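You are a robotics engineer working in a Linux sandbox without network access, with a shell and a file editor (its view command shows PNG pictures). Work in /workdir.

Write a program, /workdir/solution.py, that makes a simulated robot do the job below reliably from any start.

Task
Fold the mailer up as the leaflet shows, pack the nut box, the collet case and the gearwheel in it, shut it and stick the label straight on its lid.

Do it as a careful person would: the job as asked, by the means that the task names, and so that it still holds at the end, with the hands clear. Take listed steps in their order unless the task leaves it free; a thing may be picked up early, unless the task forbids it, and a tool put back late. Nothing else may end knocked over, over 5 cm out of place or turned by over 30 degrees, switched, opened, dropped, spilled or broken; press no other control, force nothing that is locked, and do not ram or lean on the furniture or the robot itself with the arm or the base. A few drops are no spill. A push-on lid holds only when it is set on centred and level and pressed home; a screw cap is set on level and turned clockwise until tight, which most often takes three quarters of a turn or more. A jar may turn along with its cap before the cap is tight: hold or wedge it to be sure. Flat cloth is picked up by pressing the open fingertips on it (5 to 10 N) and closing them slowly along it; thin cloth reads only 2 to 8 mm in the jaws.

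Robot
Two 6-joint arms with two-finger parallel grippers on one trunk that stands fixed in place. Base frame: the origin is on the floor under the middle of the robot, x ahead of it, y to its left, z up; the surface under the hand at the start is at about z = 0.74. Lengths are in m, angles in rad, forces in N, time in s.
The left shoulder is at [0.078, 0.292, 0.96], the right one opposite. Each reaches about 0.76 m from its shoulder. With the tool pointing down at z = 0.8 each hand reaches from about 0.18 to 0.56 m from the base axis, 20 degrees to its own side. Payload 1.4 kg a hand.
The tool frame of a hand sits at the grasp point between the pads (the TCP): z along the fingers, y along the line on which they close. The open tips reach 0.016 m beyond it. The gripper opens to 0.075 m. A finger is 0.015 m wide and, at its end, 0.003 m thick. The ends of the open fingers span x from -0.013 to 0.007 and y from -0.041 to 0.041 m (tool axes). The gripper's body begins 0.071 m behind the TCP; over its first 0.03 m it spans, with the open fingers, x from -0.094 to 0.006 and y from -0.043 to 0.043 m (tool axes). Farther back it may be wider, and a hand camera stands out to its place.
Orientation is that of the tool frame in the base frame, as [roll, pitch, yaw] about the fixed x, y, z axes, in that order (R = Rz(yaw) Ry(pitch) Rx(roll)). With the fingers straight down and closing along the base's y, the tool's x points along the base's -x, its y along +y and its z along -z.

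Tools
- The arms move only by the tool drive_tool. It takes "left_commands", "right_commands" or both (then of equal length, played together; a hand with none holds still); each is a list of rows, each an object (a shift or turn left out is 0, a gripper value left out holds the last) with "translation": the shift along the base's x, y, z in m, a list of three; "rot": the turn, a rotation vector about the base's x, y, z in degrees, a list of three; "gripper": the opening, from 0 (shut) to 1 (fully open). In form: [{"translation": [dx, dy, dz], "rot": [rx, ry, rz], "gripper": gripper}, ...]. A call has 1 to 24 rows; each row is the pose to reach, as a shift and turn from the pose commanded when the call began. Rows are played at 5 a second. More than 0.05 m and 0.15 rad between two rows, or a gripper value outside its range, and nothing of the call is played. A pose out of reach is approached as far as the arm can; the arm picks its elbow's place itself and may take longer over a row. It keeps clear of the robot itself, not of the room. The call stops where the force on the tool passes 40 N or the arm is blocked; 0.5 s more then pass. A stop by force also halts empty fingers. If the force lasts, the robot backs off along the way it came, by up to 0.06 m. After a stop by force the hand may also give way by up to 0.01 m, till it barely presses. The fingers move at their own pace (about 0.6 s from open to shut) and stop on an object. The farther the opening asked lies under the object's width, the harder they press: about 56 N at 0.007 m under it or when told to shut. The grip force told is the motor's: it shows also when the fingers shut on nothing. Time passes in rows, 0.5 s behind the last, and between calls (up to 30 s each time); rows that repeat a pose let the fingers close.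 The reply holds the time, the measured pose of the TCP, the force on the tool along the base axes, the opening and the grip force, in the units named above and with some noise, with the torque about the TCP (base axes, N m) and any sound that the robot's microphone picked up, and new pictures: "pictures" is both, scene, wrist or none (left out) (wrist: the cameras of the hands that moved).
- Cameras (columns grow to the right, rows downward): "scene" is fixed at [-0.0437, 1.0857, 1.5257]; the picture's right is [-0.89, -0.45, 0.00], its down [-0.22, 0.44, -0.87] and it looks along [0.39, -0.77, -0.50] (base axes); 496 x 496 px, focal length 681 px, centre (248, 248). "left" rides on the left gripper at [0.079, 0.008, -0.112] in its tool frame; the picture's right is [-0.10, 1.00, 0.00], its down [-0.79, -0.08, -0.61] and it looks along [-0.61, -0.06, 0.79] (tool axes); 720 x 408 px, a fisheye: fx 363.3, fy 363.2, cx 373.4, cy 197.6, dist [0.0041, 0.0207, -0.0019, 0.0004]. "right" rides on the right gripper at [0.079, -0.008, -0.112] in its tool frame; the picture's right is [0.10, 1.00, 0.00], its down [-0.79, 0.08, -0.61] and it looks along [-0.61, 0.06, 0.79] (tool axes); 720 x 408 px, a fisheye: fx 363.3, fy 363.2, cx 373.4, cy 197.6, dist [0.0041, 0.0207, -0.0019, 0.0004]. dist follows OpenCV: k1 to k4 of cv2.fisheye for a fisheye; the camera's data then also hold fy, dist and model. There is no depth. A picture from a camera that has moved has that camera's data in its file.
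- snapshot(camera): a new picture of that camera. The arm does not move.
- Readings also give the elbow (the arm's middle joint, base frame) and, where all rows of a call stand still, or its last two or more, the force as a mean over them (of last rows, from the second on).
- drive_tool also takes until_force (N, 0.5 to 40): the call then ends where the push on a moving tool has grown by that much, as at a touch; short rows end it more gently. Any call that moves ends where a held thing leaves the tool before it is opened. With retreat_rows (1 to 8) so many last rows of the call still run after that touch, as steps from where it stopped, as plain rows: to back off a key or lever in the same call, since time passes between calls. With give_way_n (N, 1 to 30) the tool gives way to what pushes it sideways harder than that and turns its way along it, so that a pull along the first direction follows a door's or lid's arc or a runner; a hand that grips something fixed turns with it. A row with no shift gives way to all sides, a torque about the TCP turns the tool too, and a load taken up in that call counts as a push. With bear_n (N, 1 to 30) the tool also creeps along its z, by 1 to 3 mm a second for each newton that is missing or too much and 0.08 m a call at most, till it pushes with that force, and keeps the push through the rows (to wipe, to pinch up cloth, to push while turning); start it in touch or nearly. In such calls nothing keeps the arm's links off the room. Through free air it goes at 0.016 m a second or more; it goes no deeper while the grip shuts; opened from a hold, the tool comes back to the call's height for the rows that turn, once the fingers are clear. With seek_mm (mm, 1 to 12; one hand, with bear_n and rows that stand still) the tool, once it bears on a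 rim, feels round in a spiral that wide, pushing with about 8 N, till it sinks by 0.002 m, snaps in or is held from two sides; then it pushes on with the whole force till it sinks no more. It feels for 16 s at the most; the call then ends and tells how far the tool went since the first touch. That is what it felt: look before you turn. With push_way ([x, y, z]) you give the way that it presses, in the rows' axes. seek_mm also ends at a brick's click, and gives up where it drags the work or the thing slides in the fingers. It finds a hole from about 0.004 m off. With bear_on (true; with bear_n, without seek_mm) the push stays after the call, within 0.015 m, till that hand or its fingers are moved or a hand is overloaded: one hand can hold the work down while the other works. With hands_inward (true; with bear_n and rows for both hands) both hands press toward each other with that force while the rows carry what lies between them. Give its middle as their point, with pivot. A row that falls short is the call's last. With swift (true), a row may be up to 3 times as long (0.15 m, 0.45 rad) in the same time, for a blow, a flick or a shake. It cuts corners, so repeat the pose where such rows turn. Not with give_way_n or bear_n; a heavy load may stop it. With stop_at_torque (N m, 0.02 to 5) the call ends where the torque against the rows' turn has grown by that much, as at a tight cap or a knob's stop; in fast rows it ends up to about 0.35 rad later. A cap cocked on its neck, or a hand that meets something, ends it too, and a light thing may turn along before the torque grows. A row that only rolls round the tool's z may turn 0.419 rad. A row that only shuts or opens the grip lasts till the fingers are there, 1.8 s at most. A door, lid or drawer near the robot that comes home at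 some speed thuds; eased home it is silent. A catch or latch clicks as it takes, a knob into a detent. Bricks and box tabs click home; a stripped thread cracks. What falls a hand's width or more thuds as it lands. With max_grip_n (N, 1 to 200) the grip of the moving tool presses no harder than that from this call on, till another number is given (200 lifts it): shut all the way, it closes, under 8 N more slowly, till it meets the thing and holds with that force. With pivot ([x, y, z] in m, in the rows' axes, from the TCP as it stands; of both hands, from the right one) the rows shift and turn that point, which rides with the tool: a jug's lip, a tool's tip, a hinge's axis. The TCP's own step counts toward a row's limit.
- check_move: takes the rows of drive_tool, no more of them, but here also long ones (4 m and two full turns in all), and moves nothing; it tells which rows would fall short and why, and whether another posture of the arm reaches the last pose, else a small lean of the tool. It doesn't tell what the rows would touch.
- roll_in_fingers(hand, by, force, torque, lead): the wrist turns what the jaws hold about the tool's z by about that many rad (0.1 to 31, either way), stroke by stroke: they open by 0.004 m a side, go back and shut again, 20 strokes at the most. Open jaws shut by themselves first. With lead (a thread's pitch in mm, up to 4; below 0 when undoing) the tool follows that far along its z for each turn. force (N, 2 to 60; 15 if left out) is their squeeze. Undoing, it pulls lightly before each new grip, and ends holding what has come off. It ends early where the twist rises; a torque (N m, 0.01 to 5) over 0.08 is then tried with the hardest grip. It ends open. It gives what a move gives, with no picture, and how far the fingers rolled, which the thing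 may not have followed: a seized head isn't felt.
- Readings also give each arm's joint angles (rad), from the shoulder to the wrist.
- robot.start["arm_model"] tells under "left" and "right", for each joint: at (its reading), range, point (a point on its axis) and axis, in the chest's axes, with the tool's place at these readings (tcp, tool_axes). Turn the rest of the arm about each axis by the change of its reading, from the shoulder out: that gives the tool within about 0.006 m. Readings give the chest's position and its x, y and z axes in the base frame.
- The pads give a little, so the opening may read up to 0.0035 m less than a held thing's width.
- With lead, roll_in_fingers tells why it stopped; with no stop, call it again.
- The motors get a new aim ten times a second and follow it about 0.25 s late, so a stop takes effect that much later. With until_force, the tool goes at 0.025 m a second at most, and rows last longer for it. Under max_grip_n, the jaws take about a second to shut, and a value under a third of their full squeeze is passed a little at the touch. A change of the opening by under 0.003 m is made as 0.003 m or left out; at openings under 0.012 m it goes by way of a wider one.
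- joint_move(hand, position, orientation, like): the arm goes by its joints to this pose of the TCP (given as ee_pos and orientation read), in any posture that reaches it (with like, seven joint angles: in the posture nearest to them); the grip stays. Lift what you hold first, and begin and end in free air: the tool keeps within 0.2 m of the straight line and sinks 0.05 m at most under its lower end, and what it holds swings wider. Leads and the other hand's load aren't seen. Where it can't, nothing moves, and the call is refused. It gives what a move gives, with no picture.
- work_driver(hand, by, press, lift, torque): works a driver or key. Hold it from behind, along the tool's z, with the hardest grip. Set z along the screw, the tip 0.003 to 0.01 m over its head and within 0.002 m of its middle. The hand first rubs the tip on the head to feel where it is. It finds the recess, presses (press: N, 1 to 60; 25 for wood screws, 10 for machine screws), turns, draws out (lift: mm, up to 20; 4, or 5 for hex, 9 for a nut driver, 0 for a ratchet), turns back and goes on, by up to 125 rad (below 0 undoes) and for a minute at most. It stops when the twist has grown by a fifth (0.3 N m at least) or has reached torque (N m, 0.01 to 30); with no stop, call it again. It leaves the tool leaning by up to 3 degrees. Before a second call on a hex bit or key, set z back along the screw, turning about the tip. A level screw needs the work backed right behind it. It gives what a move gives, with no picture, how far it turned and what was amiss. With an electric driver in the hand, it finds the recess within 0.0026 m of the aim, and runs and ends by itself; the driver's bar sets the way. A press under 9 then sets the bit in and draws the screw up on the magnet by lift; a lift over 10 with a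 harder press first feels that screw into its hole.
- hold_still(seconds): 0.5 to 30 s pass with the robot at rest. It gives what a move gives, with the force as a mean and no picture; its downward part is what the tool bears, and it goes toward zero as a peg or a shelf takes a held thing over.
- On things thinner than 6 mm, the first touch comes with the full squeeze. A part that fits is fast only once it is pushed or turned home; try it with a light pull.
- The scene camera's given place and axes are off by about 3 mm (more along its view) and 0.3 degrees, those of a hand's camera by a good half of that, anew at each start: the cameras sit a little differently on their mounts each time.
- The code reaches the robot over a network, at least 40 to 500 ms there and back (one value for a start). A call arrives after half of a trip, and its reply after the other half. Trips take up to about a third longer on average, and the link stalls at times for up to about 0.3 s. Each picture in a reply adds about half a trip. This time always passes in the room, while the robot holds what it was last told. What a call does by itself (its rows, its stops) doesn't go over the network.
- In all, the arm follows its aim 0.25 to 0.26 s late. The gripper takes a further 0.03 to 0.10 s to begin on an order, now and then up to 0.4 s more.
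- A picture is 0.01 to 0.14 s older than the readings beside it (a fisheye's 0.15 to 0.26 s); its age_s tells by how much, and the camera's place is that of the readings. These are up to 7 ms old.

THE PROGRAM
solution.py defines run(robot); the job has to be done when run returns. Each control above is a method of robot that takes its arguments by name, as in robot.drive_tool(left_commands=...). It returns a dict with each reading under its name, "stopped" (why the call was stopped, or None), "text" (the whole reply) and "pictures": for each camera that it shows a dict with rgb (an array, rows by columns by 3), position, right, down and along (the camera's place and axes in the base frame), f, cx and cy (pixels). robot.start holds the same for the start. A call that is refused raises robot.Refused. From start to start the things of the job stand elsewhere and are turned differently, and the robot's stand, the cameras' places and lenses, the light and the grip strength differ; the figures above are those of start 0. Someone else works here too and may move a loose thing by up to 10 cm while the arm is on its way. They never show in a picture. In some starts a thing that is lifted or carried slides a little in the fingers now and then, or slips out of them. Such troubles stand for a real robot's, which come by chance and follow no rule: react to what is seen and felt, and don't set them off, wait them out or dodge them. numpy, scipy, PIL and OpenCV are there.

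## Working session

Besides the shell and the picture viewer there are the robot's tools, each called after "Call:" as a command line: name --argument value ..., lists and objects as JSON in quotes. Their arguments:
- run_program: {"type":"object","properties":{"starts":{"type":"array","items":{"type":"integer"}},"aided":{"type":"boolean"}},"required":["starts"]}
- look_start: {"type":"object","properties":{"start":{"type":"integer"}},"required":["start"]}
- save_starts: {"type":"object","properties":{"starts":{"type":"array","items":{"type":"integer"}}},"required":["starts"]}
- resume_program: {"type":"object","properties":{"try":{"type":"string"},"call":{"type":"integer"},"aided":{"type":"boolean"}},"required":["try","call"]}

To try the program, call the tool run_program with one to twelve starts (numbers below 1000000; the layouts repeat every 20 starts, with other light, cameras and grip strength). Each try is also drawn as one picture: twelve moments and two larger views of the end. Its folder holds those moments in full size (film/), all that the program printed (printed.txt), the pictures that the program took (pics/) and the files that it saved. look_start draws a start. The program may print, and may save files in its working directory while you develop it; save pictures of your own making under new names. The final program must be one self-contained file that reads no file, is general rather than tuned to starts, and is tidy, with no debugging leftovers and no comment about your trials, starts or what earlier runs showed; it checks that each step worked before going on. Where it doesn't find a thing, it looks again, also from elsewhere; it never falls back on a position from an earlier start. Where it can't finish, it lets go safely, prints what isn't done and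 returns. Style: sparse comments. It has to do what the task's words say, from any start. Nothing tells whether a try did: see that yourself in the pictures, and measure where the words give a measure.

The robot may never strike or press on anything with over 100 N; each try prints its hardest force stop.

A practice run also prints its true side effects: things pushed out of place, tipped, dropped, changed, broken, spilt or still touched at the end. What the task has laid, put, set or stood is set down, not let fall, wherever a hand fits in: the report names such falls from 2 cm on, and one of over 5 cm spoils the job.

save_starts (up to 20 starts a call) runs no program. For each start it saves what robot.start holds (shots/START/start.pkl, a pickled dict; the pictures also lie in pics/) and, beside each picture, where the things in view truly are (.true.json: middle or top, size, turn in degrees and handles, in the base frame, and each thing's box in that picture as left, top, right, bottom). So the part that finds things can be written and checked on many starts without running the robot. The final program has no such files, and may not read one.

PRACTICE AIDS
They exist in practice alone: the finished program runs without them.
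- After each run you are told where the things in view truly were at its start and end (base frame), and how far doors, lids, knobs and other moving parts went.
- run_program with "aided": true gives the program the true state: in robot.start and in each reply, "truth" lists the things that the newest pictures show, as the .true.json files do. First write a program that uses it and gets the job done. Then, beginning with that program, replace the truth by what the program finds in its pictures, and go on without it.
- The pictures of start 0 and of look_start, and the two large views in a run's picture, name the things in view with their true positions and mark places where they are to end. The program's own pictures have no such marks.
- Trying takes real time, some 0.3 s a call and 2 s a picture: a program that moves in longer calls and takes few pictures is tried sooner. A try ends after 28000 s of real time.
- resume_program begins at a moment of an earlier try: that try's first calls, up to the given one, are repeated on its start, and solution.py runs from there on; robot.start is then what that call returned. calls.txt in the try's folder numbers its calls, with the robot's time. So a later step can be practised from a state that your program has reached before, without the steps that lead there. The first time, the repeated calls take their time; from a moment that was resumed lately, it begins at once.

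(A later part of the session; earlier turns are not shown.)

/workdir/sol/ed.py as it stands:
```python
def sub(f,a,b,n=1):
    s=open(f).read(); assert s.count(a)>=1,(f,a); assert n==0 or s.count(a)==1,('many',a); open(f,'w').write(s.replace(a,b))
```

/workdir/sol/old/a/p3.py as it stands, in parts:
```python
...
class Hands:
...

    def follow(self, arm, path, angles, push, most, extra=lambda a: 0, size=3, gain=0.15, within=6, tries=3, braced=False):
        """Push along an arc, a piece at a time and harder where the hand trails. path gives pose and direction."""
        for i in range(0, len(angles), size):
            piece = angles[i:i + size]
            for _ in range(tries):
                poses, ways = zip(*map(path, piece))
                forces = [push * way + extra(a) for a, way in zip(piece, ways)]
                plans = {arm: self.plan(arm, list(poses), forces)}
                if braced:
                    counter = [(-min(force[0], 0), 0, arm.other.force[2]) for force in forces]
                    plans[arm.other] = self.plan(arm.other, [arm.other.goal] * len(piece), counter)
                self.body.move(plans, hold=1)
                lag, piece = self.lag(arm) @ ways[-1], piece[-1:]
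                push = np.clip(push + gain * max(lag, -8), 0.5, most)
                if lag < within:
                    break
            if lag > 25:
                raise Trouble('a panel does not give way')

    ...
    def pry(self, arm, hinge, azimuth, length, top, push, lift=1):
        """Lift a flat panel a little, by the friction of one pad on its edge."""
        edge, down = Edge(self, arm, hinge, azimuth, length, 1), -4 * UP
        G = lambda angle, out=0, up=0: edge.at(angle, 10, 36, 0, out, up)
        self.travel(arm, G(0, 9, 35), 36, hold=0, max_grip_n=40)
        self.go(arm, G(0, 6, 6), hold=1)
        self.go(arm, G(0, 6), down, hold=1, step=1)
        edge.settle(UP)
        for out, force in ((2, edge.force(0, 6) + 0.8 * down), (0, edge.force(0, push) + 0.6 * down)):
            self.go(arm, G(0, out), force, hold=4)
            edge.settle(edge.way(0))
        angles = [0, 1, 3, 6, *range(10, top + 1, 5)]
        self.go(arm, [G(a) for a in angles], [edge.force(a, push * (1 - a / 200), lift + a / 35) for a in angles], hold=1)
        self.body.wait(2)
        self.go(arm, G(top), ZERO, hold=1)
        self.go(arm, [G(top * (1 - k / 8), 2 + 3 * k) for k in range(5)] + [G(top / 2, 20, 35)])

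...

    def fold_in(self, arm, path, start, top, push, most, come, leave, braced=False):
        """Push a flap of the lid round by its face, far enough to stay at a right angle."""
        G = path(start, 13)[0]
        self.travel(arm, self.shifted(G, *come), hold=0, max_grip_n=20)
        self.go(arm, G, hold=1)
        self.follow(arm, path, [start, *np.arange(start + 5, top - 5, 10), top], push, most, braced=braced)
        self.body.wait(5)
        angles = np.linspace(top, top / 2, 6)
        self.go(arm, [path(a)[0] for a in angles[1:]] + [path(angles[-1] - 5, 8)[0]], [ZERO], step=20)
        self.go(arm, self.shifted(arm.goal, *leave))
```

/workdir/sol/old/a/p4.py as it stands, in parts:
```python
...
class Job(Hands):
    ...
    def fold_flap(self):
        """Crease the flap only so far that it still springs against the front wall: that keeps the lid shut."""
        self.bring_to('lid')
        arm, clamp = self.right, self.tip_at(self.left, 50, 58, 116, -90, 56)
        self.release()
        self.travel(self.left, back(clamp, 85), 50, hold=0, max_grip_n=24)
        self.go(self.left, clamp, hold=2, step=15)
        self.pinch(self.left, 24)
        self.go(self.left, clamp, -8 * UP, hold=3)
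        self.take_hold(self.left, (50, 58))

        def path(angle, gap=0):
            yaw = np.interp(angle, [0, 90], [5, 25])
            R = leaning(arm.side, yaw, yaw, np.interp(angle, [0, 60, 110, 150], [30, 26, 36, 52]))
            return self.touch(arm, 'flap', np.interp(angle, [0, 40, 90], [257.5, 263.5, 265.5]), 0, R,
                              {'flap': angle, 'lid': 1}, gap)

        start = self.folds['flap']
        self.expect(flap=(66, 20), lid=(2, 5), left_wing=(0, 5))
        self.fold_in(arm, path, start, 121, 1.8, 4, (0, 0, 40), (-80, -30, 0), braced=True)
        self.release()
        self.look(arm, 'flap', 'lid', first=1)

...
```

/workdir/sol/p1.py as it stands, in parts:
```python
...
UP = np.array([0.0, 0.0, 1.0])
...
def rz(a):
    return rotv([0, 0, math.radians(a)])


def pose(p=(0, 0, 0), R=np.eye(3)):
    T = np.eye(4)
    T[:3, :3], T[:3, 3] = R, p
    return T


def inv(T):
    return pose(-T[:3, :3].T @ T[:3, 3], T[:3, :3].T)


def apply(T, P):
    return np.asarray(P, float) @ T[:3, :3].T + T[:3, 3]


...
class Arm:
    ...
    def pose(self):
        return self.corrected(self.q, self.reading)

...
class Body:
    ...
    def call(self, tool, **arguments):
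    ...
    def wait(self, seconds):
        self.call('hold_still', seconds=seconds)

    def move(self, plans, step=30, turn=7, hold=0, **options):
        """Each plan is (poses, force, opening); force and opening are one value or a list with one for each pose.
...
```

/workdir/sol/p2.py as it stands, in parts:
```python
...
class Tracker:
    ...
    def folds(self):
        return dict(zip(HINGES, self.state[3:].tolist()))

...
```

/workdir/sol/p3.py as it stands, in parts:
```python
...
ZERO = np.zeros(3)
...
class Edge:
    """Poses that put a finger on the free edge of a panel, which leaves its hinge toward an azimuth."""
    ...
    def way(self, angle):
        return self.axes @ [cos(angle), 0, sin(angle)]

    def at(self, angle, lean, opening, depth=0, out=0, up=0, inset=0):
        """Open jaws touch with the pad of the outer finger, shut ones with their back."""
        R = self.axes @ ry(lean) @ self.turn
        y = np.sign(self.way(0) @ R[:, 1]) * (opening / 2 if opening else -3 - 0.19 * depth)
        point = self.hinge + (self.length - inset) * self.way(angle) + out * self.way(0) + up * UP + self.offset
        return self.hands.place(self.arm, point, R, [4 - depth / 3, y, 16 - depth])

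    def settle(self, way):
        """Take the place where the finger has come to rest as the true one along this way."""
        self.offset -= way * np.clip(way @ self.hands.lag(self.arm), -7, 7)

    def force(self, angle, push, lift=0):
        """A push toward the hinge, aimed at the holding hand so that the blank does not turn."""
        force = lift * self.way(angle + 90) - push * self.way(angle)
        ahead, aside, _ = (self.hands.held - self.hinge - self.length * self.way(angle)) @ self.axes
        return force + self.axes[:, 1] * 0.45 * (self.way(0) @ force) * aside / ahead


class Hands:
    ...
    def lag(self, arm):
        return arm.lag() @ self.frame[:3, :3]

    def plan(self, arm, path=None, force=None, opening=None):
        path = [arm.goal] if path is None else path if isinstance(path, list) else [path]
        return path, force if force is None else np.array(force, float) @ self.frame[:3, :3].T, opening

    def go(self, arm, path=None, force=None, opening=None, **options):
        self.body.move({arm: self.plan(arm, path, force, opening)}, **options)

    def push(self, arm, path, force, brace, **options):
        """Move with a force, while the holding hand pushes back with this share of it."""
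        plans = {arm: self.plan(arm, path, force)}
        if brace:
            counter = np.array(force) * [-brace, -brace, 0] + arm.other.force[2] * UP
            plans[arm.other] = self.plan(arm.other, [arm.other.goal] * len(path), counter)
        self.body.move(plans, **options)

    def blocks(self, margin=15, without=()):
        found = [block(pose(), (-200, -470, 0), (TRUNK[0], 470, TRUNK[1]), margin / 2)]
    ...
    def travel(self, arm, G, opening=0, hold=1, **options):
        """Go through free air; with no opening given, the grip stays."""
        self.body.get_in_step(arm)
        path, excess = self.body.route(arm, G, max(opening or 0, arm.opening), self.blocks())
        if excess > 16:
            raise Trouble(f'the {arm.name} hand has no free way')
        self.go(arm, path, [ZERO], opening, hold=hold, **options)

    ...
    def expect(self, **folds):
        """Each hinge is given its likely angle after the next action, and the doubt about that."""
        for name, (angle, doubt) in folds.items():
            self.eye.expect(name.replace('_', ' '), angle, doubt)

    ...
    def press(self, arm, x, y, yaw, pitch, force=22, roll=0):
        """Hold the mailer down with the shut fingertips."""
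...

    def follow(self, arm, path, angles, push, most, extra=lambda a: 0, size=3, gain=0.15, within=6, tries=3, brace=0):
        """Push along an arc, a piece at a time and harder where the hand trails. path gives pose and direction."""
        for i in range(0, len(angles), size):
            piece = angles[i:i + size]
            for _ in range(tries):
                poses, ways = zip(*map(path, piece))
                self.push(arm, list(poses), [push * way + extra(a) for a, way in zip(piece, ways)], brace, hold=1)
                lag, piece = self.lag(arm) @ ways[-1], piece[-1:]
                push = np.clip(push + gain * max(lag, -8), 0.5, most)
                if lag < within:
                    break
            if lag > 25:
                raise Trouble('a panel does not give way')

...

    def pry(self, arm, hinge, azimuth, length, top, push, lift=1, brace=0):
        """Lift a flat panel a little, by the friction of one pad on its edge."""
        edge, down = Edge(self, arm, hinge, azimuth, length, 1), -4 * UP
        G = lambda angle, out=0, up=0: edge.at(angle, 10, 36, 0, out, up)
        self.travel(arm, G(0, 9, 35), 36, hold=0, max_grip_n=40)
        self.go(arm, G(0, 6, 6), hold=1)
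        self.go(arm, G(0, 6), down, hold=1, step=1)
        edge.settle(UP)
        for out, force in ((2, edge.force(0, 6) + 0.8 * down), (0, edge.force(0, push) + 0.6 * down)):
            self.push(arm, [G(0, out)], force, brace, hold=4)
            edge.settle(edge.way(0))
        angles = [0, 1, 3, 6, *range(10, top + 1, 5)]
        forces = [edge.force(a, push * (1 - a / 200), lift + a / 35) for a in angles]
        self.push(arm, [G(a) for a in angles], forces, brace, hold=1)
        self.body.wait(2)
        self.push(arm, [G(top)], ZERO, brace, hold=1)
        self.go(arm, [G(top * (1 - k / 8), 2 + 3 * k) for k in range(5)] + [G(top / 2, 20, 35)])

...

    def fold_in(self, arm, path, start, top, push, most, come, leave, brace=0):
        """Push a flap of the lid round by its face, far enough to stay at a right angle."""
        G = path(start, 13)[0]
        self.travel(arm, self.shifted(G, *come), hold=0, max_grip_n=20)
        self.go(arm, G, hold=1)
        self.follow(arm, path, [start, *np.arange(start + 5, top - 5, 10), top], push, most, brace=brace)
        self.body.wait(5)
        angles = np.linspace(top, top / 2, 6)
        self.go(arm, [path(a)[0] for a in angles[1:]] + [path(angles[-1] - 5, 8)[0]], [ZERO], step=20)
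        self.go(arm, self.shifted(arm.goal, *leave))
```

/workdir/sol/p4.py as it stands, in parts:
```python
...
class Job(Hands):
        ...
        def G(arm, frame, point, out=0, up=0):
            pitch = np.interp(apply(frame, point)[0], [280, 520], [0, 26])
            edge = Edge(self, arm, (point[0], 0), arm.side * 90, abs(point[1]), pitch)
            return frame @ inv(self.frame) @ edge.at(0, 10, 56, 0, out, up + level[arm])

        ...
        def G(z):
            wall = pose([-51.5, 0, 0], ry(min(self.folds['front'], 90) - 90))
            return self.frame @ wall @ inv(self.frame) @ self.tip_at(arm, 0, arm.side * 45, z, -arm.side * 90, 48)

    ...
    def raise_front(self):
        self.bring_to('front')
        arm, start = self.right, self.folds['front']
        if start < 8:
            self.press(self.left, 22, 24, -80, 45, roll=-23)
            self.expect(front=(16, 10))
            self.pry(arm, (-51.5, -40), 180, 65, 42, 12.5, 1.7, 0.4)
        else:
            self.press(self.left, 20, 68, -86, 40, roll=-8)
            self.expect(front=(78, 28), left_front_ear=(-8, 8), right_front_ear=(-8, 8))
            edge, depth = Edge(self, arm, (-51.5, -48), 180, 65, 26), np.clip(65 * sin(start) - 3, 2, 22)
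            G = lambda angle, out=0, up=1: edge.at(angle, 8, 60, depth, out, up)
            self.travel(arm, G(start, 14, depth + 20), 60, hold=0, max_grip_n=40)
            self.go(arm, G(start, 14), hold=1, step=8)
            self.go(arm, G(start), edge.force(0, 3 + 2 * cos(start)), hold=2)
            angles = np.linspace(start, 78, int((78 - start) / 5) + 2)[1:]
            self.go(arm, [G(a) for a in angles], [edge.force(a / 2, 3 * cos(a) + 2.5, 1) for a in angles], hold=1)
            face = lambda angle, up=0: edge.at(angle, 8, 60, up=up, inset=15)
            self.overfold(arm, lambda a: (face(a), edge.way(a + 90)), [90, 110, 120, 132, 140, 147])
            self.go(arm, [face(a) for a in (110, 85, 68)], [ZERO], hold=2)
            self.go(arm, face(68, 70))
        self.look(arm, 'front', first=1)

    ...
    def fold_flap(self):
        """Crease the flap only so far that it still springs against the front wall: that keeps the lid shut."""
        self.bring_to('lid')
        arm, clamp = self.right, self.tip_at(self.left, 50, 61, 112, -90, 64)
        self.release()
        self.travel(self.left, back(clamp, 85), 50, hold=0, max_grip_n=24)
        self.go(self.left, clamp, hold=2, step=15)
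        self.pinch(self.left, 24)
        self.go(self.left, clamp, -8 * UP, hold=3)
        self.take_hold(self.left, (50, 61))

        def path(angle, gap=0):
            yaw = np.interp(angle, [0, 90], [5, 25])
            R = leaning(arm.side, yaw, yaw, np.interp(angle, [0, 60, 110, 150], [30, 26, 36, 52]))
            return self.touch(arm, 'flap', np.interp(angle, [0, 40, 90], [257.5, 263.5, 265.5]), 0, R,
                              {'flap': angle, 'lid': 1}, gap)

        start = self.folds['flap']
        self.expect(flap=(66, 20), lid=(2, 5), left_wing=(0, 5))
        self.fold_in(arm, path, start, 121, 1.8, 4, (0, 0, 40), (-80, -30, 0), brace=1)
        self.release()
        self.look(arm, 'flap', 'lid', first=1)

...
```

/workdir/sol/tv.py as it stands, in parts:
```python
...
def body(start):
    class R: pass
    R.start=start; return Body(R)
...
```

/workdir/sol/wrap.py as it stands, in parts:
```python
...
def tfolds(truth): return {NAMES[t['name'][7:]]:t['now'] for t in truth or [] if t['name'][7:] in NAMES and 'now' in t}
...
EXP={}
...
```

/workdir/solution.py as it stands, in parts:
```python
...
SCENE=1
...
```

```bash
cd /workdir/sol; export OMP_NUM_THREADS=1 OPENBLAS_NUM_THREADS=1; python3 rp.py 115_8 c 50 58; python3 rp.py 115_8 c 138 145;python3 rp.py 115_8 c 436 441; python3 rv.py 115_8:58 115_8:145
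```

```text
== 115_start8 NOT DONE raising the front wall t2606
50 133 raise_front:1508.press:1080  l(22,24,10) lag(1,-2,2) z8.4 f(0,0,-4) o0  
51 135 raise_front:1508.press:1081  l(22,24,10) lag(3,-7,8) z2.0 f(0,0,-19) o0  
52 141 pry:1121.travel:984  r(-125,-40,35) lag(-31,81,-75) z109.8 f(0,0,0) o36  
53 146 pry:1121.travel:984  r(-125,-40,35) lag(-0,-0,-1) z36.0 f(0,0,0) o36  
54 147 raise_front:1510.pry:1122  r(-122,-40,6) lag(-0,-1,-0) z6.3 f(0,0,0) o36  
55 149 raise_front:1510.pry:1123  r(-122,-40,0) lag(2,-1,-0) z0.4 f(0,0,-4) o36  
56 151 pry:1126.push:954  l(22,24,10) lag(15,-7,8) z2.1 f(-2,-0,-19) o0 r(-118,-40,0) lag(-4,-6,-1) z1.5 f(6,1,-3) o36  
57 154 pry:1126.push:954  l(22,24,10) lag(29,-3,-3) z12.9 f(-5,-1,-19) o0 r(-112,-40,0) lag(-39,-19,-10) z10.6 f(12,3,-2) o36  stopped in row 5 (right hand): the arm was blocked; the commanded pose is now the measured one
58 154  snap M(5,-10,1,0)  
== 115_start8 NOT DONE raising the front wall t2606
138 398 pry:1121.travel:984  r(-126,-40,35) lag(-15,9,-24) z58.6 f(0,0,0) o36  
139 400 pry:1121.travel:984  r(-126,-40,35) lag(-1,-1,-2) z36.5 f(0,0,0) o36  
140 402 raise_front:1510.pry:1122  r(-122,-40,6) lag(1,-1,-1) z7.0 f(0,0,0) o36  
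141 404 raise_front:1510.pry:1123  r(-122,-40,0) lag(2,-1,-2) z1.6 f(0,0,-4) o36  
142 406 pry:1126.push:954  l(22,24,10) lag(12,-7,8) z1.9 f(-2,-0,-20) o0 r(-118,-40,2) lag(-3,-6,0) z1.5 f(6,1,-3) o36  
143 408 pry:1126.push:954  l(22,24,10) lag(25,-9,8) z2.2 f(-5,-1,-20) o0 r(-113,-40,2) lag(-29,-22,-7) z8.5 f(12,3,-2) o36  
144 409 pry:1130.push:954  l(22,24,10) lag(25,-9,8) z2.3 f(-4,-1,-20) o0 r(-91,-40,43) lag(-61,-50,15) z28.5 f(9,2,-4) o36  
145 409  snap M(1,-14,-1,0)  
== 115_start8 NOT DONE raising the front wall t2606
436 1209 pry:1121.travel:984  r(-126,-40,35) lag(-0,-1,-1) z35.7 f(0,0,0) o36  
437 1210 raise_front:1510.pry:1122  r(-122,-40,6) lag(1,-1,-1) z6.9 f(0,0,0) o36  
438 1213 raise_front:1510.pry:1123  r(-122,-40,0) lag(2,-1,-2) z1.7 f(0,0,-4) o36  
439 1215 pry:1126.push:954  l(22,24,10) lag(15,-6,7) z3.3 f(-2,-0,-16) o0 r(-118,-40,2) lag(-3,-7,-0) z1.7 f(6,1,-3) o36  
440 1217 pry:1126.push:954  l(22,24,10) lag(25,-1,-4) z13.5 f(-5,-1,-16) o0 r(-114,-40,2) lag(-10,-11,-4) z5.3 f(13,3,-2) o36  stopped in row 5 (right hand): the force on the tool passed its limit at 40 N (the readings are from after the stop); the commanded pose is now the measured one
441 1217  snap M(5,-15,-0,0)  
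```

View /workdir/v/a.png

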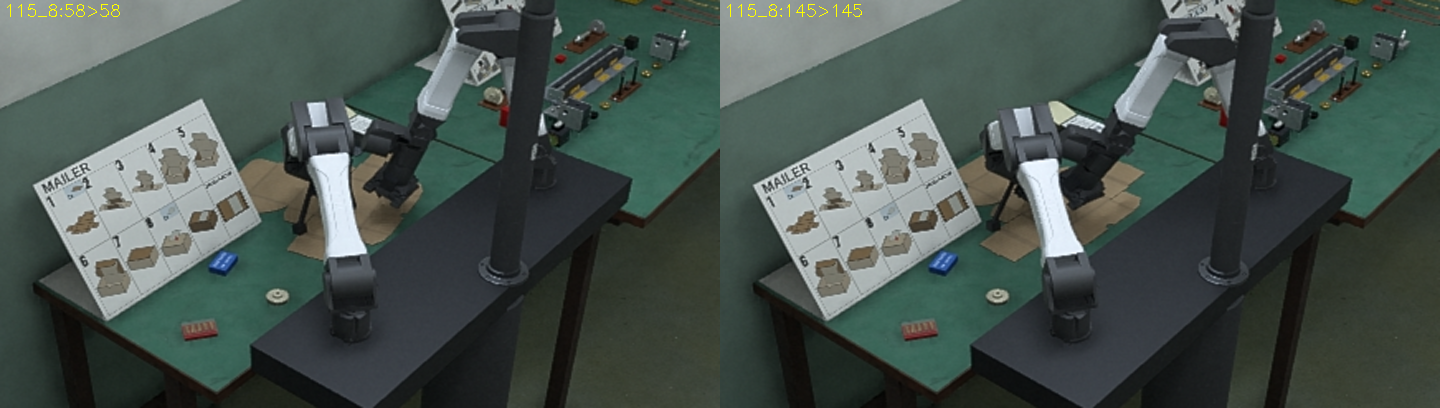

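```bash
cd /workdir/sol; export OMP_NUM_THREADS=1 OPENBLAS_NUM_THREADS=1; python3 rp.py 110 a 3 3 | grep -v == | cut -c1-150; python3 rp.py 110 a 6 6 | grep -v == | cut -c1-50;  sed -n '/^def panels/,/^HINGES/p;/^PANELS/,/^HINGES/p' p1.py | head -50; python3 rp.py 110_8 c 50 59;  python3 rp.py 110_10 c 70 79
```

```text
3@102 Rw11^29 | 3@140 back39^78 Rw2 | 3@167 back143 Rbe-14 Rw15 Lbe-8
3@103 Rw11^29 | 3@141 back41^82 Rw-1 | 3@168 back142 Lbe-5 Rw15
3@121 Rw13^32 | 3@157 back41^82 Rw-0 | 3@185 back141 Rbe-10 Rw16
3@99 Rw12^29 | 3@138 back39^79 Rw1 | 3@165 back142 Rw16
3@126 Rw14^32 | 3@163 back38^76 Rw2 | 3@190 back143 Rw16 Lbe-7
3@102 Rw13^32 | 3@140 back37^75 Rw2 lid1^10 | 3@167 Rbe-9 back141 Rw16

3@107 Rw13^32 | 3@145 back38^77 Rw1 | 3@172 back141 Rbe-8 Rw16
3@87 Rw12^30 | 3@123 back42^83 Rw-1 | 3@151 back142 Rbe-11 Rw15
3@99 Rw17^37 | 3@138 back39^78 Rw0 | 3@165 back142 Rw15
3@103 Rw11^29 | 3@138 back41^82 Rw0 | 3@165 Rbe-10 back142 Rw16 Lbe-5
3@81 Rw12^30 | 3@116 back42^82 Rw-1 | 3@143 back142 Lbe-6 Rw15
6@233 Rfe81 back86 | 6@247 Rt15 Ri31 | 6@263 Rt23 
6@231 back84 | 6@241 Rt14 Ri33 | 6@262 Ri154 | 6@2
6@250 back83 | 6@268 Rt14 Ri33 | 6@288 Ri154 | 6@3
6@229 back84 | 6@238 Ri33 Rt15 | 6@255 Ri155 | 6@2
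6@257 back85 | 6@269 Ri29 Rt15 | 6@285 Ri155 | 6@3
6@230 front85 back84 | 6@244 Rt15 Ri33 | 6@261 Ri1

6@235 back83 | 6@245 Rfe78 Rt15 Ri30 | 6@261 Ri152
6@215 back84 | 6@230 Rfe80 Rt14 Ri33 | 6@251 Ri155
6@230 front82 back84 | 6@249 Rt15 Ri33 | 6@265 fro
6@229 back84 Rfe78 | 6@242 Rt20 Ri42 | 6@256 Rt26 
6@208 front79 Rfe81 back85 | 6@231  | 6@247 Rt15 R
PANELS = cut_blank()
HINGES = list(PANELS)[1:]
== 110_start8 NOT DONE raising the front wall t1324
50 133 raise_front:1503.press:1072  l(20,24,9) lag(4,-5,3) z6.7 f(0,0,-4) o0  
51 135 raise_front:1503.press:1073  l(20,24,9) lag(8,-7,7) z2.6 f(0,0,-18) o0  
52 141 pry:1118.travel:976  r(-126,-34,35) lag(-32,83,-75) z110.1 f(0,0,0) o36  
53 145 pry:1118.travel:976  r(-126,-34,35) lag(0,-0,-1) z35.6 f(0,0,0) o36  
54 146 raise_front:1505.pry:1119  r(-122,-34,6) lag(-1,-1,-0) z6.0 f(0,0,0) o36  
55 149 raise_front:1505.pry:1120  r(-122,-34,0) lag(3,-0,-0) z0.5 f(0,0,-4) o36  
56 151 raise_front:1505.pry:1123  r(-118,-34,0) lag(-4,-6,-0) z0.6 f(6,1,-3) o36  
57 153 raise_front:1505.pry:1123  r(-113,-34,0) lag(-3,-6,-1) z1.8 f(10,2,-2) o37  
58 156 raise_front:1505.pry:1126  r(-86,-34,50) lag(-55,-23,-14) z64.2 f(7,2,-4) o36  
59 156 pry:1127.wait:314 snap M(2,-11,0,0)  
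== 110_start10 finished t1917
70 193 raise_front:1503.press:1072  l(20,24,9) lag(1,-3,-0) z9.9 f(0,0,-4) o0  
71 195 raise_front:1503.press:1073  l(20,24,9) lag(3,-6,3) z6.1 f(0,0,-22) o0  
72 200 pry:1118.travel:976  r(-125,-34,35) lag(-8,6,-16) z50.6 f(0,0,0) o36  
73 201 pry:1118.travel:976  r(-125,-34,35) lag(-0,1,-0) z35.5 f(0,0,0) o36  
74 202 raise_front:1505.pry:1119  r(-122,-34,6) lag(2,-0,1) z5.1 f(0,0,0) o36  
75 204 raise_front:1505.pry:1120  r(-122,-34,0) lag(1,-0,-2) z1.7 f(0,0,-4) o36  
76 206 raise_front:1505.pry:1123  r(-118,-34,2) lag(-6,-1,-1) z2.9 f(6,1,-3) o36  
77 207 raise_front:1505.pry:1123  r(-111,-34,2) lag(-1,-0,-2) z3.7 f(10,2,-2) o37  
78 211 raise_front:1505.pry:1126  r(-87,-34,51) lag(9,-0,7) z44.7 f(7,2,-4) o36  
79 211 pry:1127.wait:314 snap M(9,6,1,0) front40 
```

```bash
cd /workdir/sol; sed -n '/^def cut_blank/,/^PANELS/p' p1.py; sed -n '/^def pitched/,/^def cut_blank/p' p1.py | head -60; python3 rp.py 110_10 c 108 148 | cut -c1-130
```

```text
def cut_blank():
    """Each panel as (parent, point on its hinge, hinge axis, outline)."""
    def mirrored(half):
        return half + [(x, -y) for x, y in half[::-1] if y]

    notch = [(-116.5 + 10 * cos(a), 10 * sin(a)) for a in (0, 30, 60, 90)]
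    panels = {
        'base': (None, (0, 0), (1, 0), mirrored([(-51.5, 83.2), (51.5, 83.2)])),
        'front': ('base', (-51.5, 0), (-1, 0), mirrored(notch + [(-116.5, 80), (-51.5, 80)])),
        'back': ('base', (51.5, 0), (1, 0), mirrored([(51.5, 80), (116.5, 80)])),
        'lid': ('back', (116.5, 0), (1, 0), mirrored([(116.5, 72.5), (215.5, 72.5)])),
        'flap': ('lid', (215.5, 0), (1, 0), mirrored([(215.5, 68), (258, 68), (266, 65), (272, 59), (275, 50)]))}
    ear = [(54.5, 80), (54.5, 125), (57, 128), (99, 128), (112, 105), (114.5, 80)]
    inner = [(-49, 155.1), (-46.5, 218.1), (-9, 218.1), (-9, 221), (9, 221), (9, 218.1), (46.5, 218.1), (49, 155.1)]
    wing = [(118.5, 72.5), (121, 83), (128, 97), (141, 113), (157, 125), (165, 128), (190, 128), (209, 72.5)]
    for n, s in (('left ', 1), ('right ', -1)):
        for name, parent, y, outline in (
                ('front ear', 'front', 80, [(-x, y) for x, y in ear]), ('back ear', 'back', 80, ear),
                ('outer', 'base', 83.2, [(-53, 83.2), (-53, 148.3), (53, 148.3), (53, 83.2)]),
                ('top', n + 'outer', 148.3, [(-49, 148.3), (-49, 155.1), (49, 155.1), (49, 148.3)]),
                ('inner', n + 'top', 155.1, inner), ('wing', 'lid', 72.5, wing)):
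            panels[n + name] = (parent, (0, s * y), (0, s), [(x, s * y) for x, y in outline])
    return {name: (parent, np.r_[hinge, CARD / 2], np.array([d[1], -d[0], 0.0]), np.array(outline, np.float32))
            for name, (parent, hinge, d, outline) in panels.items()}


PANELS = cut_blank()
def pitched(yaw, pitch, roll=0):
    return rz(yaw) @ ry(-pitch) @ rx(roll) @ DOWN


def leaning(side, yaw, toward, lean):
    """Fingers that lean toward an azimuth; both azimuths count inward for the given side."""
    return rotv(math.radians(lean) * np.array([sin(-side * toward), -cos(toward), 0])) @ rz(-side * yaw) @ DOWN


# ---------------------------------------------------------------- the blank

CARD = 3.0


def cut_blank():
== 110_start10 finished t1917
108 268 bring_to:1427.release:1041  l(20,69,9) lag(1,-0,-2) z10.9 f(0,0,0) o0  
109 270 bring_to:1427.release:1044  l(25,98,78) lag(2,-1,3) z75.6 f(0,0,0) o0  
110 275 stand_by:983.travel:976  l(-31,272,234) lag(-27,46,50) z184.2 f(0,0,0) o0  
111 277 stand_by:983.travel:976  l(-31,272,234) lag(1,1,1) z232.8 f(0,0,0) o0  
112 282 hold_front:1486.travel:976  r(-60,-60,105) lag(-1,1,0) z104.7 f(0,0,0) o40  
113 284 bring_to:1433.hold_front:1487  r(-56,-45,57) lag(-1,-0,-2) z58.2 f(0,0,0) o40  
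114 288 hold_front:1488.pinch:1077  r(-56,-45,57) lag(1,0,1) z55.9 f(0,0,0) o3  
115 290 bring_to:1433.hold_front:1491  r(-56,-45,59) lag(-1,1,1) z57.7 f(0,0,0) o3  
116 292 bring_to:1433.hold_front:1494  r(-56,-45,57) lag(-0,1,0) z56.5 f(0,0,-1) o3  
117 293 bring_to:1434.release:1041  r(-56,-45,57) lag(-1,0,0) z56.4 f(0,0,0) o3  
118 294 bring_to:1434.release:1043  r(-56,-45,57) lag(-1,0,0) z56.3 f(0,0,0) o32  
119 296 bring_to:1434.release:1044  r(-58,-78,122) lag(1,1,3) z118.2 f(0,0,0) o32  
120 301 look:1014.travel:976  r(-50,-130,172) lag(7,-16,28) z143.9 f(0,0,0) o0  
121 304 look:1014.travel:976  r(-50,-130,172) lag(-0,-0,1) z170.9 f(0,0,0) o0  
122 304 look:1015.snap:986 snap M(14,6,1,0) Rfe-8 front86 Lfe-8 
123 310 stand_by:983.travel:976  r(-6,-269,234) lag(3,-16,8) z226.4 f(0,0,0) o0  
124 311 stand_by:983.travel:976  r(-6,-269,234) lag(0,-0,1) z232.6 f(0,0,0) o0  
125 316 press:1067.travel:976  l(146,28,54) lag(17,-74,-50) z103.8 f(0,0,0) o0  
126 319 press:1067.travel:976  l(146,28,54) lag(-1,-1,-2) z55.4 f(0,0,0) o0  
127 320 raise_back:1530.press:1068  l(150,18,15) lag(2,-2,-2) z16.8 f(0,0,0) o0  
128 322 raise_back:1530.press:1072  l(150,18,8) lag(5,-5,-1) z8.4 f(0,0,-4) o0  
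129 323 raise_back:1530.press:1073  l(150,18,8) lag(9,-7,4) z3.6 f(0,0,-21) o0  
130 329 pry:1118.travel:976  r(178,-137,35) lag(41,57,-87) z122.3 f(0,0,0) o36  
131 332 pry:1118.travel:976  r(178,-137,35) lag(1,3,-1) z36.5 f(0,0,0) o36  
132 333 raise_back:1532.pry:1119  r(178,-134,6) lag(-1,3,-2) z7.5 f(0,0,0) o36  
133 335 raise_back:1532.pry:1120  r(178,-134,0) lag(-1,3,1) z-0.6 f(0,0,-4) o36  
134 336 raise_back:1532.pry:1123  r(178,-130,-1) lag(-1,-7,-1) z0.2 f(-1,6,-3) o36  
135 338 raise_back:1532.pry:1123  r(178,-121,-1) lag(-1,0,-1) z0.6 f(-1,8,-2) o37  
136 341 raise_back:1532.pry:1126  r(178,-108,35) lag(-2,6,6) z29.1 f(-1,6,-2) o36  
137 341 pry:1127.wait:314 snap M(10,6,1,0) Rw32 
138 343 pry:1127.wait:314 hold  
139 344 raise_back:1532.pry:1128  r(178,-107,37) lag(-1,6,3) z33.5 f(0,0,0) o36  
140 346 raise_back:1532.pry:1129  r(178,-137,54) lag(2,0,4) z50.7 f(0,0,0) o36  
141 352 look:1014.travel:976  r(-50,-130,172) lag(-105,-30,21) z150.4 f(0,0,0) o0  
142 356 look:1014.travel:976  r(-50,-130,172) lag(1,-0,1) z170.3 f(0,0,0) o0  
143 356 look:1015.snap:986 snap M(10,6,1,0) Rw13 Rfe-8 
144 361 look:1014.travel:976  r(-20,-170,173) lag(1,-0,1) z172.1 f(0,0,0) o0  
145 361 look:1015.snap:986 snap M(10,6,1,0) Rw13 Rfe-8 
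146 367 lift_back:1541.travel:976  r(178,-139,46) lag(54,13,-69) z114.5 f(0,0,0) o54  
147 370 lift_back:1541.travel:976  r(178,-139,46) lag(2,-1,-2) z47.6 f(0,0,0) o54  
148 371 raise_back:1527.lift_back:1542  r(178,-137,16) lag(-2,-0,-4) z19.4 f(0,0,0) o54  
```

```bash
cd /workdir/sol; export OMP_NUM_THREADS=1 OPENBLAS_NUM_THREADS=1; python3 - <<'EOF'
from ed import sub
sub('p4.py',"""            self.press(self.left, 22, 24, -80, 45, roll=-23)
            self.expect(front=(16, 10))
            self.pry(arm, (-51.5, -40), 180, 65, 42, 12.5, 1.7, 0.4)
""","""            self.press(self.left, 15, 24, -82, 42, roll=-16)
            if self.folds['right front ear'] < 10:  # under a raised ear the fingertip gets below the edge
                self.pry(arm, (-78, -80), -90, 48, 42, 7)
            self.expect(front=(18, 10), right_front_ear=(16, 10))
            self.pry(arm, (-51.5, -103), 180, 62, 52, 7, 1.7, -4)
""")
sub('p3.py',"top, push, lift=1, brace=0):","top, push, lift=1, pitch=1):")
sub('p3.py',"edge, down = Edge(self, arm, hinge, azimuth, length, 1), -4 * UP","edge, down = Edge(self, arm, hinge, azimuth, length, pitch), -4 * UP")
sub('p3.py',"            self.push(arm, [G(0, out)], force, brace, hold=4)\n","            self.go(arm, G(0, out), force, hold=4)\n")
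sub('p3.py',"""        forces = [edge.force(a, push * (1 - a / 200), lift + a / 35) for a in angles]
        self.push(arm, [G(a) for a in angles], forces, brace, hold=1)
        self.body.wait(2)
        self.push(arm, [G(top)], ZERO, brace, hold=1)
""","""        self.go(arm, [G(a) for a in angles], [edge.force(a, push * (1 - a / 200), lift + a / 35) for a in angles], hold=1)
        self.body.wait(2)
        self.go(arm, G(top), ZERO, hold=1)
""")
sub('p3.py','''    def push(self, arm, path, force, brace, **options):
        """Move with a force, while the holding hand pushes back with this share of it."""
        plans = {arm: self.plan(arm, path, force)}
        if brace:
            counter = np.array(force) * [-brace, -brace, 0] + arm.other.force[2] * UP
            plans[arm.other] = self.plan(arm.other, [arm.other.goal] * len(path), counter)
        self.body.move(plans, **options)

''','')
sub('p3.py','''                self.push(arm, list(poses), [push * way + extra(a) for a, way in zip(piece, ways)], brace, hold=1)
''','''                forces = [push * way + extra(a) for a, way in zip(piece, ways)]
                plans = {arm: self.plan(arm, list(poses), forces)}
                if braced:
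                    counter = [(-min(force[0], 0), 0, arm.other.force[2]) for force in forces]
                    plans[arm.other] = self.plan(arm.other, [arm.other.goal] * len(piece), counter)
                self.body.move(plans, hold=1)
''')
sub('p3.py',"tries=3, brace=0):","tries=3, braced=False):")
sub('p3.py',"leave, brace=0):","leave, braced=False):")
sub('p3.py',"most, brace=brace)","most, braced=braced)")
sub('p4.py',"brace=1)","braced=True)")
EOF
STOP=front ONLY='raise_front.pr' python3 dry.py 2 7 17 6 8 13 | sed 's/.*t [0-9]*; //'; ./mk LAST=2 TMAX=330 FIX=15 cp=110_8:46
```

```text
resume 110_start8 at call 46 raising the front wall
```

Call:
resume_program --try "110_start8" --call 46 --aided true

```text
start 8: the program ran to its end; ended at 331 s after 79 calls; force stops 0; side effects: none; picture: runs/116_start8/film.png
truly, at the start (base frame, m): mailer middle [0.376, -0.141, 0.741], turned -81.0 degrees; nut box middle [0.44, 0.167, 0.748], turned -107.0 degrees; mailer inside top [0.38, -0.14, 0.743], turned -81.0 degrees; collet case middle [0.338, 0.378, 0.748], turned -127.0 degrees; gearwheel middle [0.311, 0.197, 0.748], turned -37.0 degrees; label middle [0.51, -0.33, 0.806], turned -90.0 degrees; mailer left inner wall middle [0.346, 0.044, 0.741], turned to -0.0 degrees (shut 90.0, open 0.0); mailer left wall top middle [0.352, 0.009, 0.741], turned to -0.0 degrees (shut 90.0, open 0.0); mailer left outer wall middle [0.357, -0.026, 0.741], turned to -0.0 degrees (shut 90.0, open 0.0); red gear guard middle [0.29, -0.634, 0.765], turned -90.0 degrees; mailer left front ear middle [0.278, -0.053, 0.741], turned to -0.0 degrees (shut 90.0, open 0.0); mailer left back ear middle [0.441, -0.026, 0.741], turned to 0.0 degrees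 (shut 90.0, open 0.0); motor module middle [0.19, -0.631, 0.766], turned -90.0 degrees; leaflet middle [0.584, 0.255, 0.873], turned -90.0 degrees; mailer right inner wall middle [0.405, -0.325, 0.741], turned to -0.0 degrees (shut 90.0, open 0.0); mailer left lid wing middle [0.524, -0.02, 0.741], turned to 0.0 degrees (shut 90.0, open 0.0)
truly, at the end (base frame, m): mailer middle [0.365, -0.096, 0.742], turned -90.0 degrees; nut box middle [0.443, 0.205, 0.748], turned -73.0 degrees; mailer inside top [0.369, -0.096, 0.743], turned -90.0 degrees; collet case middle [0.338, 0.378, 0.748], turned -127.0 degrees; gearwheel middle [0.295, 0.216, 0.748], turned -47.0 degrees; label middle [0.51, -0.33, 0.806], turned -90.0 degrees; mailer right front ear middle [0.302, -0.198, 0.771], turned to 14.8 degrees (shut 90.0, open 0.0); mailer front wall middle [0.296, -0.096, 0.768], turned to 56.9 degrees (shut 90.0, open 0.0); mailer right outer wall middle [0.366, -0.212, 0.742], turned to 0.1 degrees (shut 90.0, open 0.0); mailer right wall top middle [0.366, -0.248, 0.742], turned to 0.7 degrees (shut 90.0, open 0.0); mailer right inner wall middle [0.366, -0.283, 0.742], turned to 0.5 degrees (shut 90.0, open 0.0); mailer right back ear middle [0.448, -0.198, 0.742], turned to 1.3 degrees (shut 90.0, open 0.0); mailer left front ear middle [0.296, 0.006, 0.768], turned to 0.0 degrees (shut 90.0, open 0.0); mailer back wall middle [0.449, -0.096, 0.742], turned to -0.1 degrees (shut 90.0, open 0.0); mailer left outer wall middle [0.365, 0.02, 0.742], turned to 0.6 degrees (shut 90.0, open 0.0); mailer left inner wall middle [0.364, 0.091, 0.743], turned to -0.1 degrees (shut 90.0, open 0.0)
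truly, parts that move: mailer left inner wall turns from 90 (shut) to 0 (open) degrees: -0 at the start, -0.3 to -0 on the way, -0.1 at the end; mailer left wall top turns from 90 (shut) to 0 (open) degrees: -0 at the start, -0.4 to -0 on the way, 0 at the end; mailer left outer wall turns from 90 (shut) to 0 (open) degrees: -0 at the start, -0.1 to 0.9 on the way, 0.6 at the end; mailer left front ear turns from 90 (shut) to 0 (open) degrees: -0 at the start, -0 to -0 on the way, 0 at the end; mailer left back ear turns from 90 (shut) to 0 (open) degrees: 0 at the start, 0 to 0.9 on the way, 0.9 at the end; mailer right inner wall turns from 90 (shut) to 0 (open) degrees: -0 at the start, -0 to 0.6 on the way, 0.5 at the end; mailer left lid wing turns from 90 (shut) to 0 (open) degrees: 0 at the start, 0 to 0.6 on the way, 0.6 at the end; mailer right front ear turns from 90 (shut) to 0 (open) degrees: -0 at the start, -0 to 35.9 on the way, 14.8 at the end
from 110_start8 46
time at raising the front wall t331 troubles 0
```

```bash
cd /workdir/sol; export OMP_NUM_THREADS=1 OPENBLAS_NUM_THREADS=1; python3 rp.py 116_8 a;  python3 rp.py 116_8 c 54 95 | cut -c1-150
```

```text
== 116_start8 time at raising the front wall t331
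2@46 Rfe30 front20^43 | 2@76 Rfe15 front57^99 | 2@98 
== 116_start8 time at raising the front wall t331
54 144 raise_front:1506.pry:1119  r(-78,-134,6) lag(-1,2,0) z6.0 f(0,0,0) o36  
55 146 raise_front:1506.pry:1120  r(-78,-134,0) lag(-0,2,-1) z0.9 f(0,0,-4) o36  
56 148 raise_front:1506.pry:1123  r(-78,-130,1) lag(-2,-5,-0) z1.2 f(2,6,-3) o36  
57 150 raise_front:1506.pry:1123  r(-78,-123,1) lag(-3,1,-0) z1.2 f(2,7,-2) o37  
58 153 raise_front:1506.pry:1126  r(-78,-113,32) lag(-2,3,3) z29.1 f(2,6,-2) o36  
59 153 pry:1127.wait:314 snap M(-8,-15,-3,0) Rfe36 
60 157 pry:1127.wait:314 hold  
61 158 raise_front:1506.pry:1128  r(-78,-112,33) lag(-0,3,2) z30.9 f(0,0,0) o36  
62 161 raise_front:1506.pry:1129  r(-78,-141,53) lag(1,-0,1) z52.2 f(0,0,0) o36  
63 166 pry:1118.travel:976  r(-122,-103,35) lag(-4,1,-1) z35.9 f(0,0,0) o36  
64 169 pry:1118.travel:976  r(-122,-103,35) lag(1,-0,1) z34.3 f(0,0,0) o36  
65 170 raise_front:1508.pry:1119  r(-120,-103,6) lag(1,-1,-1) z6.8 f(0,0,0) o36  
66 173 raise_front:1508.pry:1120  r(-120,-103,0) lag(3,-1,-0) z0.2 f(0,0,-4) o36  
67 175 raise_front:1508.pry:1123  r(-115,-103,0) lag(-3,-7,0) z-0.0 f(6,3,-3) o36  
68 176 raise_front:1508.pry:1123  r(-111,-103,0) lag(1,-7,0) z-0.2 f(7,3,-2) o37  
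69 180 raise_front:1508.pry:1126  r(-90,-103,48) lag(-2,-5,3) z44.4 f(6,3,-2) o36  
70 180 pry:1127.wait:314 snap M(-4,-13,-1,0) Rfe30 front43 
71 184 pry:1127.wait:314 hold  
72 185 raise_front:1508.pry:1128  r(-88,-103,49) lag(4,-0,3) z46.5 f(0,0,0) o36  
73 187 raise_front:1508.pry:1129  r(-126,-103,62) lag(1,1,2) z60.6 f(0,0,0) o36  
74 193 look:1014.travel:976  r(-20,-170,173) lag(22,-35,43) z129.7 f(0,0,0) o0  
75 197 look:1014.travel:976  r(-20,-170,173) lag(1,-1,1) z172.5 f(0,0,0) o0  
76 197 look:1015.snap:986 snap M(-4,-13,-1,0) front20 
77 199 press:1066.release:1041  l(12,24,9) lag(-1,0,-3) z12.7 f(0,0,0) o0  
78 201 press:1066.release:1044  l(21,54,76) lag(-0,-0,2) z74.7 f(0,0,0) o0  
79 203 press:1067.travel:976  l(22,81,53) lag(1,0,3) z50.0 f(0,0,0) o0  
80 205 raise_front:1510.press:1068  l(20,68,16) lag(-0,-2,1) z15.3 f(0,0,0) o0  
81 207 raise_front:1510.press:1072  l(20,68,9) lag(2,-5,2) z7.4 f(0,0,-4) o0  
82 209 raise_front:1510.press:1073  l(20,68,9) lag(5,-8,7) z2.0 f(0,0,-18) o0  
83 215 raise_front:1514.travel:976  r(-126,-48,63) lag(-13,12,-11) z73.2 f(0,0,0) o60  
84 216 raise_front:1514.travel:976  r(-126,-48,63) lag(1,2,1) z61.9 f(0,0,0) o60  
85 218 raise_front:1515  r(-126,-48,24) lag(-1,0,-0) z24.1 f(0,0,0) o60  
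86 220 raise_front:1516  r(-112,-48,24) lag(-0,-2,0) z23.5 f(5,2,0) o60  
87 224 raise_front:1518  r(-65,-48,65) lag(7,-1,1) z64.0 f(3,1,-1) o60  
88 226 overfold:1111.follow:1101  r(-10,-48,27) lag(24,3,3) z23.8 f(2,-0,-3) o60  
89 227 overfold:1111.follow:1101  r(-10,-48,27) lag(22,3,7) z19.8 f(6,-0,-9) o60  
90 228 overfold:1111.follow:1101  r(-10,-48,27) lag(21,4,8) z19.6 f(7,-0,-10) o60  
91 230 overfold:1111.follow:1101  r(-10,-48,27) lag(21,4,8) z19.6 f(7,-0,-10) o60  
92 231 overfold:1111.follow:1101  r(-10,-48,27) lag(21,4,8) z19.6 f(7,-0,-10) o60  
93 231 overfold:1112.wait:314 snap M(2,-17,5,0) front99 Rfe16 
94 241 overfold:1112.wait:314 hold  
95 243 raise_front:1521  r(-70,-48,46) lag(0,2,3) z43.7 f(0,0,0) o60  
```

```bash
cd /workdir/sol; export OMP_NUM_THREADS=1 OPENBLAS_NUM_THREADS=1; cat > xx.py <<'EOF'
def pry3(self):
    arm=self.right
    self.press(self.left, 20, 24, -82, 42, roll=-16)
    for top,push in ((8,7),(12,8),(16,8),(22,8)):
        edge, down = Edge(self, arm, (-51.5,-34), 180, 65, 1), -4 * UP
        G = lambda angle, out=0, up=0: edge.at(angle, 10, 36, 0, out, up)
        tf=lambda: tfolds(self.body.call('snapshot',camera='scene')['truth']).get('front')
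        self.travel(arm, G(0, 9, 35), 36, hold=0, max_grip_n=40)
        self.go(arm, G(0, 6, 6), hold=1)
        self.go(arm, G(0, 6), down, hold=1, step=1)
        edge.settle(UP)
        for out, force in ((2, edge.force(0, 6) + 0.8 * down), (0, edge.force(0, push) + 0.6 * down)):
            self.go(arm, G(0, out), force, hold=4)
            edge.settle(edge.way(0))
        angles = [0, 1, 3, *range(6, top + 1, 2)]
        self.go(arm, [G(a) for a in angles], [edge.force(a, push, 1 + a / 35) for a in angles], hold=2)
        a=tf(); l=self.lag(arm); self.body.call('hold_still',seconds=1.9); b=tf()
        self.go(arm, G(top), ZERO, hold=4); c=tf()
        self.go(arm, [G(top, 8), G(top, 20, 35)])
        print(top,push,'peak',a,b,'lag',l.round(),'rest',c,tf())
EXP['110_start8']=pry3
EOF
./mk SCENE=0 x=xx.py cp=110_8:46
```

```text
resume 110_start8 at call 46 raising the front wall
```

Call:
resume_program --try "110_start8" --call 46 --aided true

```text
start 8: the program ran to its end; ended at 227 s after 58 calls; force stops 0; side effects: spares box is still touched; picture: runs/117_start8/film.png
truly, at the start (base frame, m): mailer middle [0.376, -0.141, 0.741], turned -81.0 degrees; nut box middle [0.44, 0.167, 0.748], turned -107.0 degrees; mailer inside top [0.38, -0.14, 0.743], turned -81.0 degrees; collet case middle [0.338, 0.378, 0.748], turned -127.0 degrees; gearwheel middle [0.311, 0.197, 0.748], turned -37.0 degrees; label middle [0.51, -0.33, 0.806], turned -90.0 degrees; mailer left inner wall middle [0.346, 0.044, 0.741], turned to -0.0 degrees (shut 90.0, open 0.0); mailer left wall top middle [0.352, 0.009, 0.741], turned to -0.0 degrees (shut 90.0, open 0.0); mailer left outer wall middle [0.357, -0.026, 0.741], turned to -0.0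 degrees (shut 90.0, open 0.0); red gear guard middle [0.29, -0.634, 0.765], turned -90.0 degrees; mailer left front ear middle [0.278, -0.053, 0.741], turned to -0.0 degrees (shut 90.0, open 0.0); mailer left back ear middle [0.441, -0.026, 0.741], turned to 0.0 degrees (shut 90.0, open 0.0); motor module middle [0.19, -0.631, 0.766], turned -90.0 degrees; leaflet middle [0.584, 0.255, 0.873], turned -90.0 degrees; mailer right inner wall middle [0.405, -0.325, 0.741], turned to -0.0 degrees (shut 90.0, open 0.0); mailer left lid wing middle [0.524, -0.02, 0.741], turned to 0.0 degrees (shut 90.0, open 0.0)
truly, at the end (base frame, m): mailer middle [0.385, -0.138, 0.741], turned -78.0 degrees; nut box middle [0.443, 0.205, 0.748], turned -73.0 degrees; mailer inside top [0.389, -0.137, 0.743], turned -78.0 degrees; collet case middle [0.338, 0.378, 0.748], turned -127.0 degrees; gearwheel middle [0.295, 0.216, 0.748], turned -47.0 degrees; label middle [0.51, -0.33, 0.806], turned -90.0 degrees; mailer back wall middle [0.468, -0.121, 0.742], turned to 0.0 degrees (shut 90.0, open 0.0); mailer left outer wall middle [0.361, -0.025, 0.742], turned to 0.0 degrees (shut 90.0, open 0.0); mailer front wall middle [0.304, -0.156, 0.742], turned to 0.1 degrees (shut 90.0, open 0.0); mailer left back ear middle [0.445, -0.021, 0.742], turned to 0.1 degrees (shut 90.0, open 0.0); mailer right front ear middle [0.326, -0.256, 0.742], turned to 0.0 degrees (shut 90.0, open 0.0); mailer left wall top middle [0.353, 0.01, 0.742], turned to -0.0 degrees (shut 90.0, open 0.0); mailer left front ear middle [0.283, -0.055, 0.742], turned to 0.0 degrees (shut 90.0, open 0.0); mailer left inner wall middle [0.346, 0.044, 0.742], turned to -0.0 degrees (shut 90.0, open 0.0); mailer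 lid middle [0.548, -0.103, 0.742], turned to -0.0 degrees (shut 90.0, open 0.0); mailer right back ear middle [0.488, -0.221, 0.742], turned to 0.0 degrees (shut 90.0, open 0.0)
truly, parts that move: mailer left inner wall turns from 90 (shut) to 0 (open) degrees: -0 at the start, -0 to -0 on the way, -0 at the end; mailer left wall top turns from 90 (shut) to 0 (open) degrees: -0 at the start, -0 to -0 on the way, -0 at the end; mailer left outer wall turns from 90 (shut) to 0 (open) degrees: -0 at the start, -0 to -0 on the way, 0 at the end; mailer left front ear turns from 90 (shut) to 0 (open) degrees: -0 at the start, -0 to -0 on the way, 0 at the end; mailer left back ear turns from 90 (shut) to 0 (open) degrees: 0 at the start, 0 to 0.1 on the way, 0.1 at the end; mailer right inner wall turns from 90 (shut) to 0 (open) degrees: -0 at the start, -0 to -0 on the way, -0 at the end; mailer left lid wing turns from 90 (shut) to 0 (open) degrees: 0 at the start, 0 to 0 on the way, 0 at the end; mailer right front ear turns from 90 (shut) to 0 (open) degrees: -0 at the start, -0 to -0 on the way, 0 at the end
from 110_start8 46
8 7 peak 5.7 5.7 lag [ 0. -7.  3.] rest 0.5 0.5
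12 8 peak 9.1 9.2 lag [ 0. -7.  3.] rest 0.0 0.0
16 8 peak 0.0 0.0 lag [-71. -29. -25.] rest 0.0 0.0
22 8 peak 0.1 0.1 lag [-65. -27. -22.] rest 0.1 0.1
```

```bash
cd /workdir/sol; export OMP_NUM_THREADS=1 OPENBLAS_NUM_THREADS=1; cat > xp.py <<'EOF'
def pry3(self,variants):
    arm=self.right
    self.press(self.left, 20, 24, -82, 42, roll=-16)
    for v in variants:
        V=dict(y=-34,side=0,push=6,lean=10,pitch=1,length=65,down=4,top=16,yaw=0,op=36); V.update(v); y,side,push,lean,pitch,length,dn,top,yaw,op=V.values()
        edge, down = Edge(self, arm, (-51.5,y), 180, length, pitch), -dn * UP
        edge.turn=rz(yaw)@edge.turn
        G = lambda angle, out=0, up=0: edge.at(angle, lean, op, 0, out, up)
        F=lambda a,p,lift=0: lift*edge.way(a+90)-p*edge.way(a)+[0,side,0]
        tf=lambda: tfolds(self.body.call('snapshot',camera='scene')['truth']).get('front')
        P=lambda: apply(inv(self.frame),apply(arm.pose(),arm.contact))
        self.travel(arm, G(0, 9+65-length, 25), op, hold=0, max_grip_n=40)
        self.go(arm, G(0, 6+65-length, 6), hold=1)
        self.go(arm, G(0, 6+65-length), down, hold=1, step=1)
        edge.settle(UP)
        for out, force in ((2, F(0, 0.7*push) + 0.8 * down), (0, F(0, push) + 0.6 * down)):
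            self.go(arm, G(0, out), force, hold=4)
            edge.settle(edge.way(0))
        p0=last=P(); ok='held'
        for a in [0,2,*np.arange(4,top+1,1.5)]:
            self.go(arm, [G(a)], [F(a, push, 1 + a / 35)], hold=1)
            if P()[0]>last[0]+7: ok='slip'; break
            last=P()
        print(v,'at',p0.round(1),ok,'after rise %.1f dy %.1f'%(last[2]-p0[2],last[1]-p0[1]),end=' ')
        if ok=='held': print('peak',tf(),end=' ')
        self.go(arm, G(a), ZERO, hold=3)
        self.go(arm, [G(a, 8), G(a, 20, 15)])
        r=tf(); print('rest',r)
        if r>1.5: break
EOF
cat > xq <<'EOF'
#!/bin/bash
(cat xp.py; echo "for _k in('110_start8','110_start2','110_start3'): EXP[_k]=lambda j: pry3(j,$2)") > xx.py; ./mk SCENE=0 x=xx.py cp=$1
EOF
./xq 110_8:46 '[dict(side=1.2),dict(side=0),dict(side=-1),dict(y=-6.5,length=58,side=-0.5),dict(side=-0.5,lean=3),dict(side=-0.5,lean=-4),dict(side=-0.5,pitch=-8),dict(side=-0.5,pitch=8),dict(side=-0.5,lean=20),dict(side=-0.5,yaw=20),dict(side=-0.5,lean=1,down=9)]'
```

```text
resume 110_start8 at call 46 raising the front wall
```

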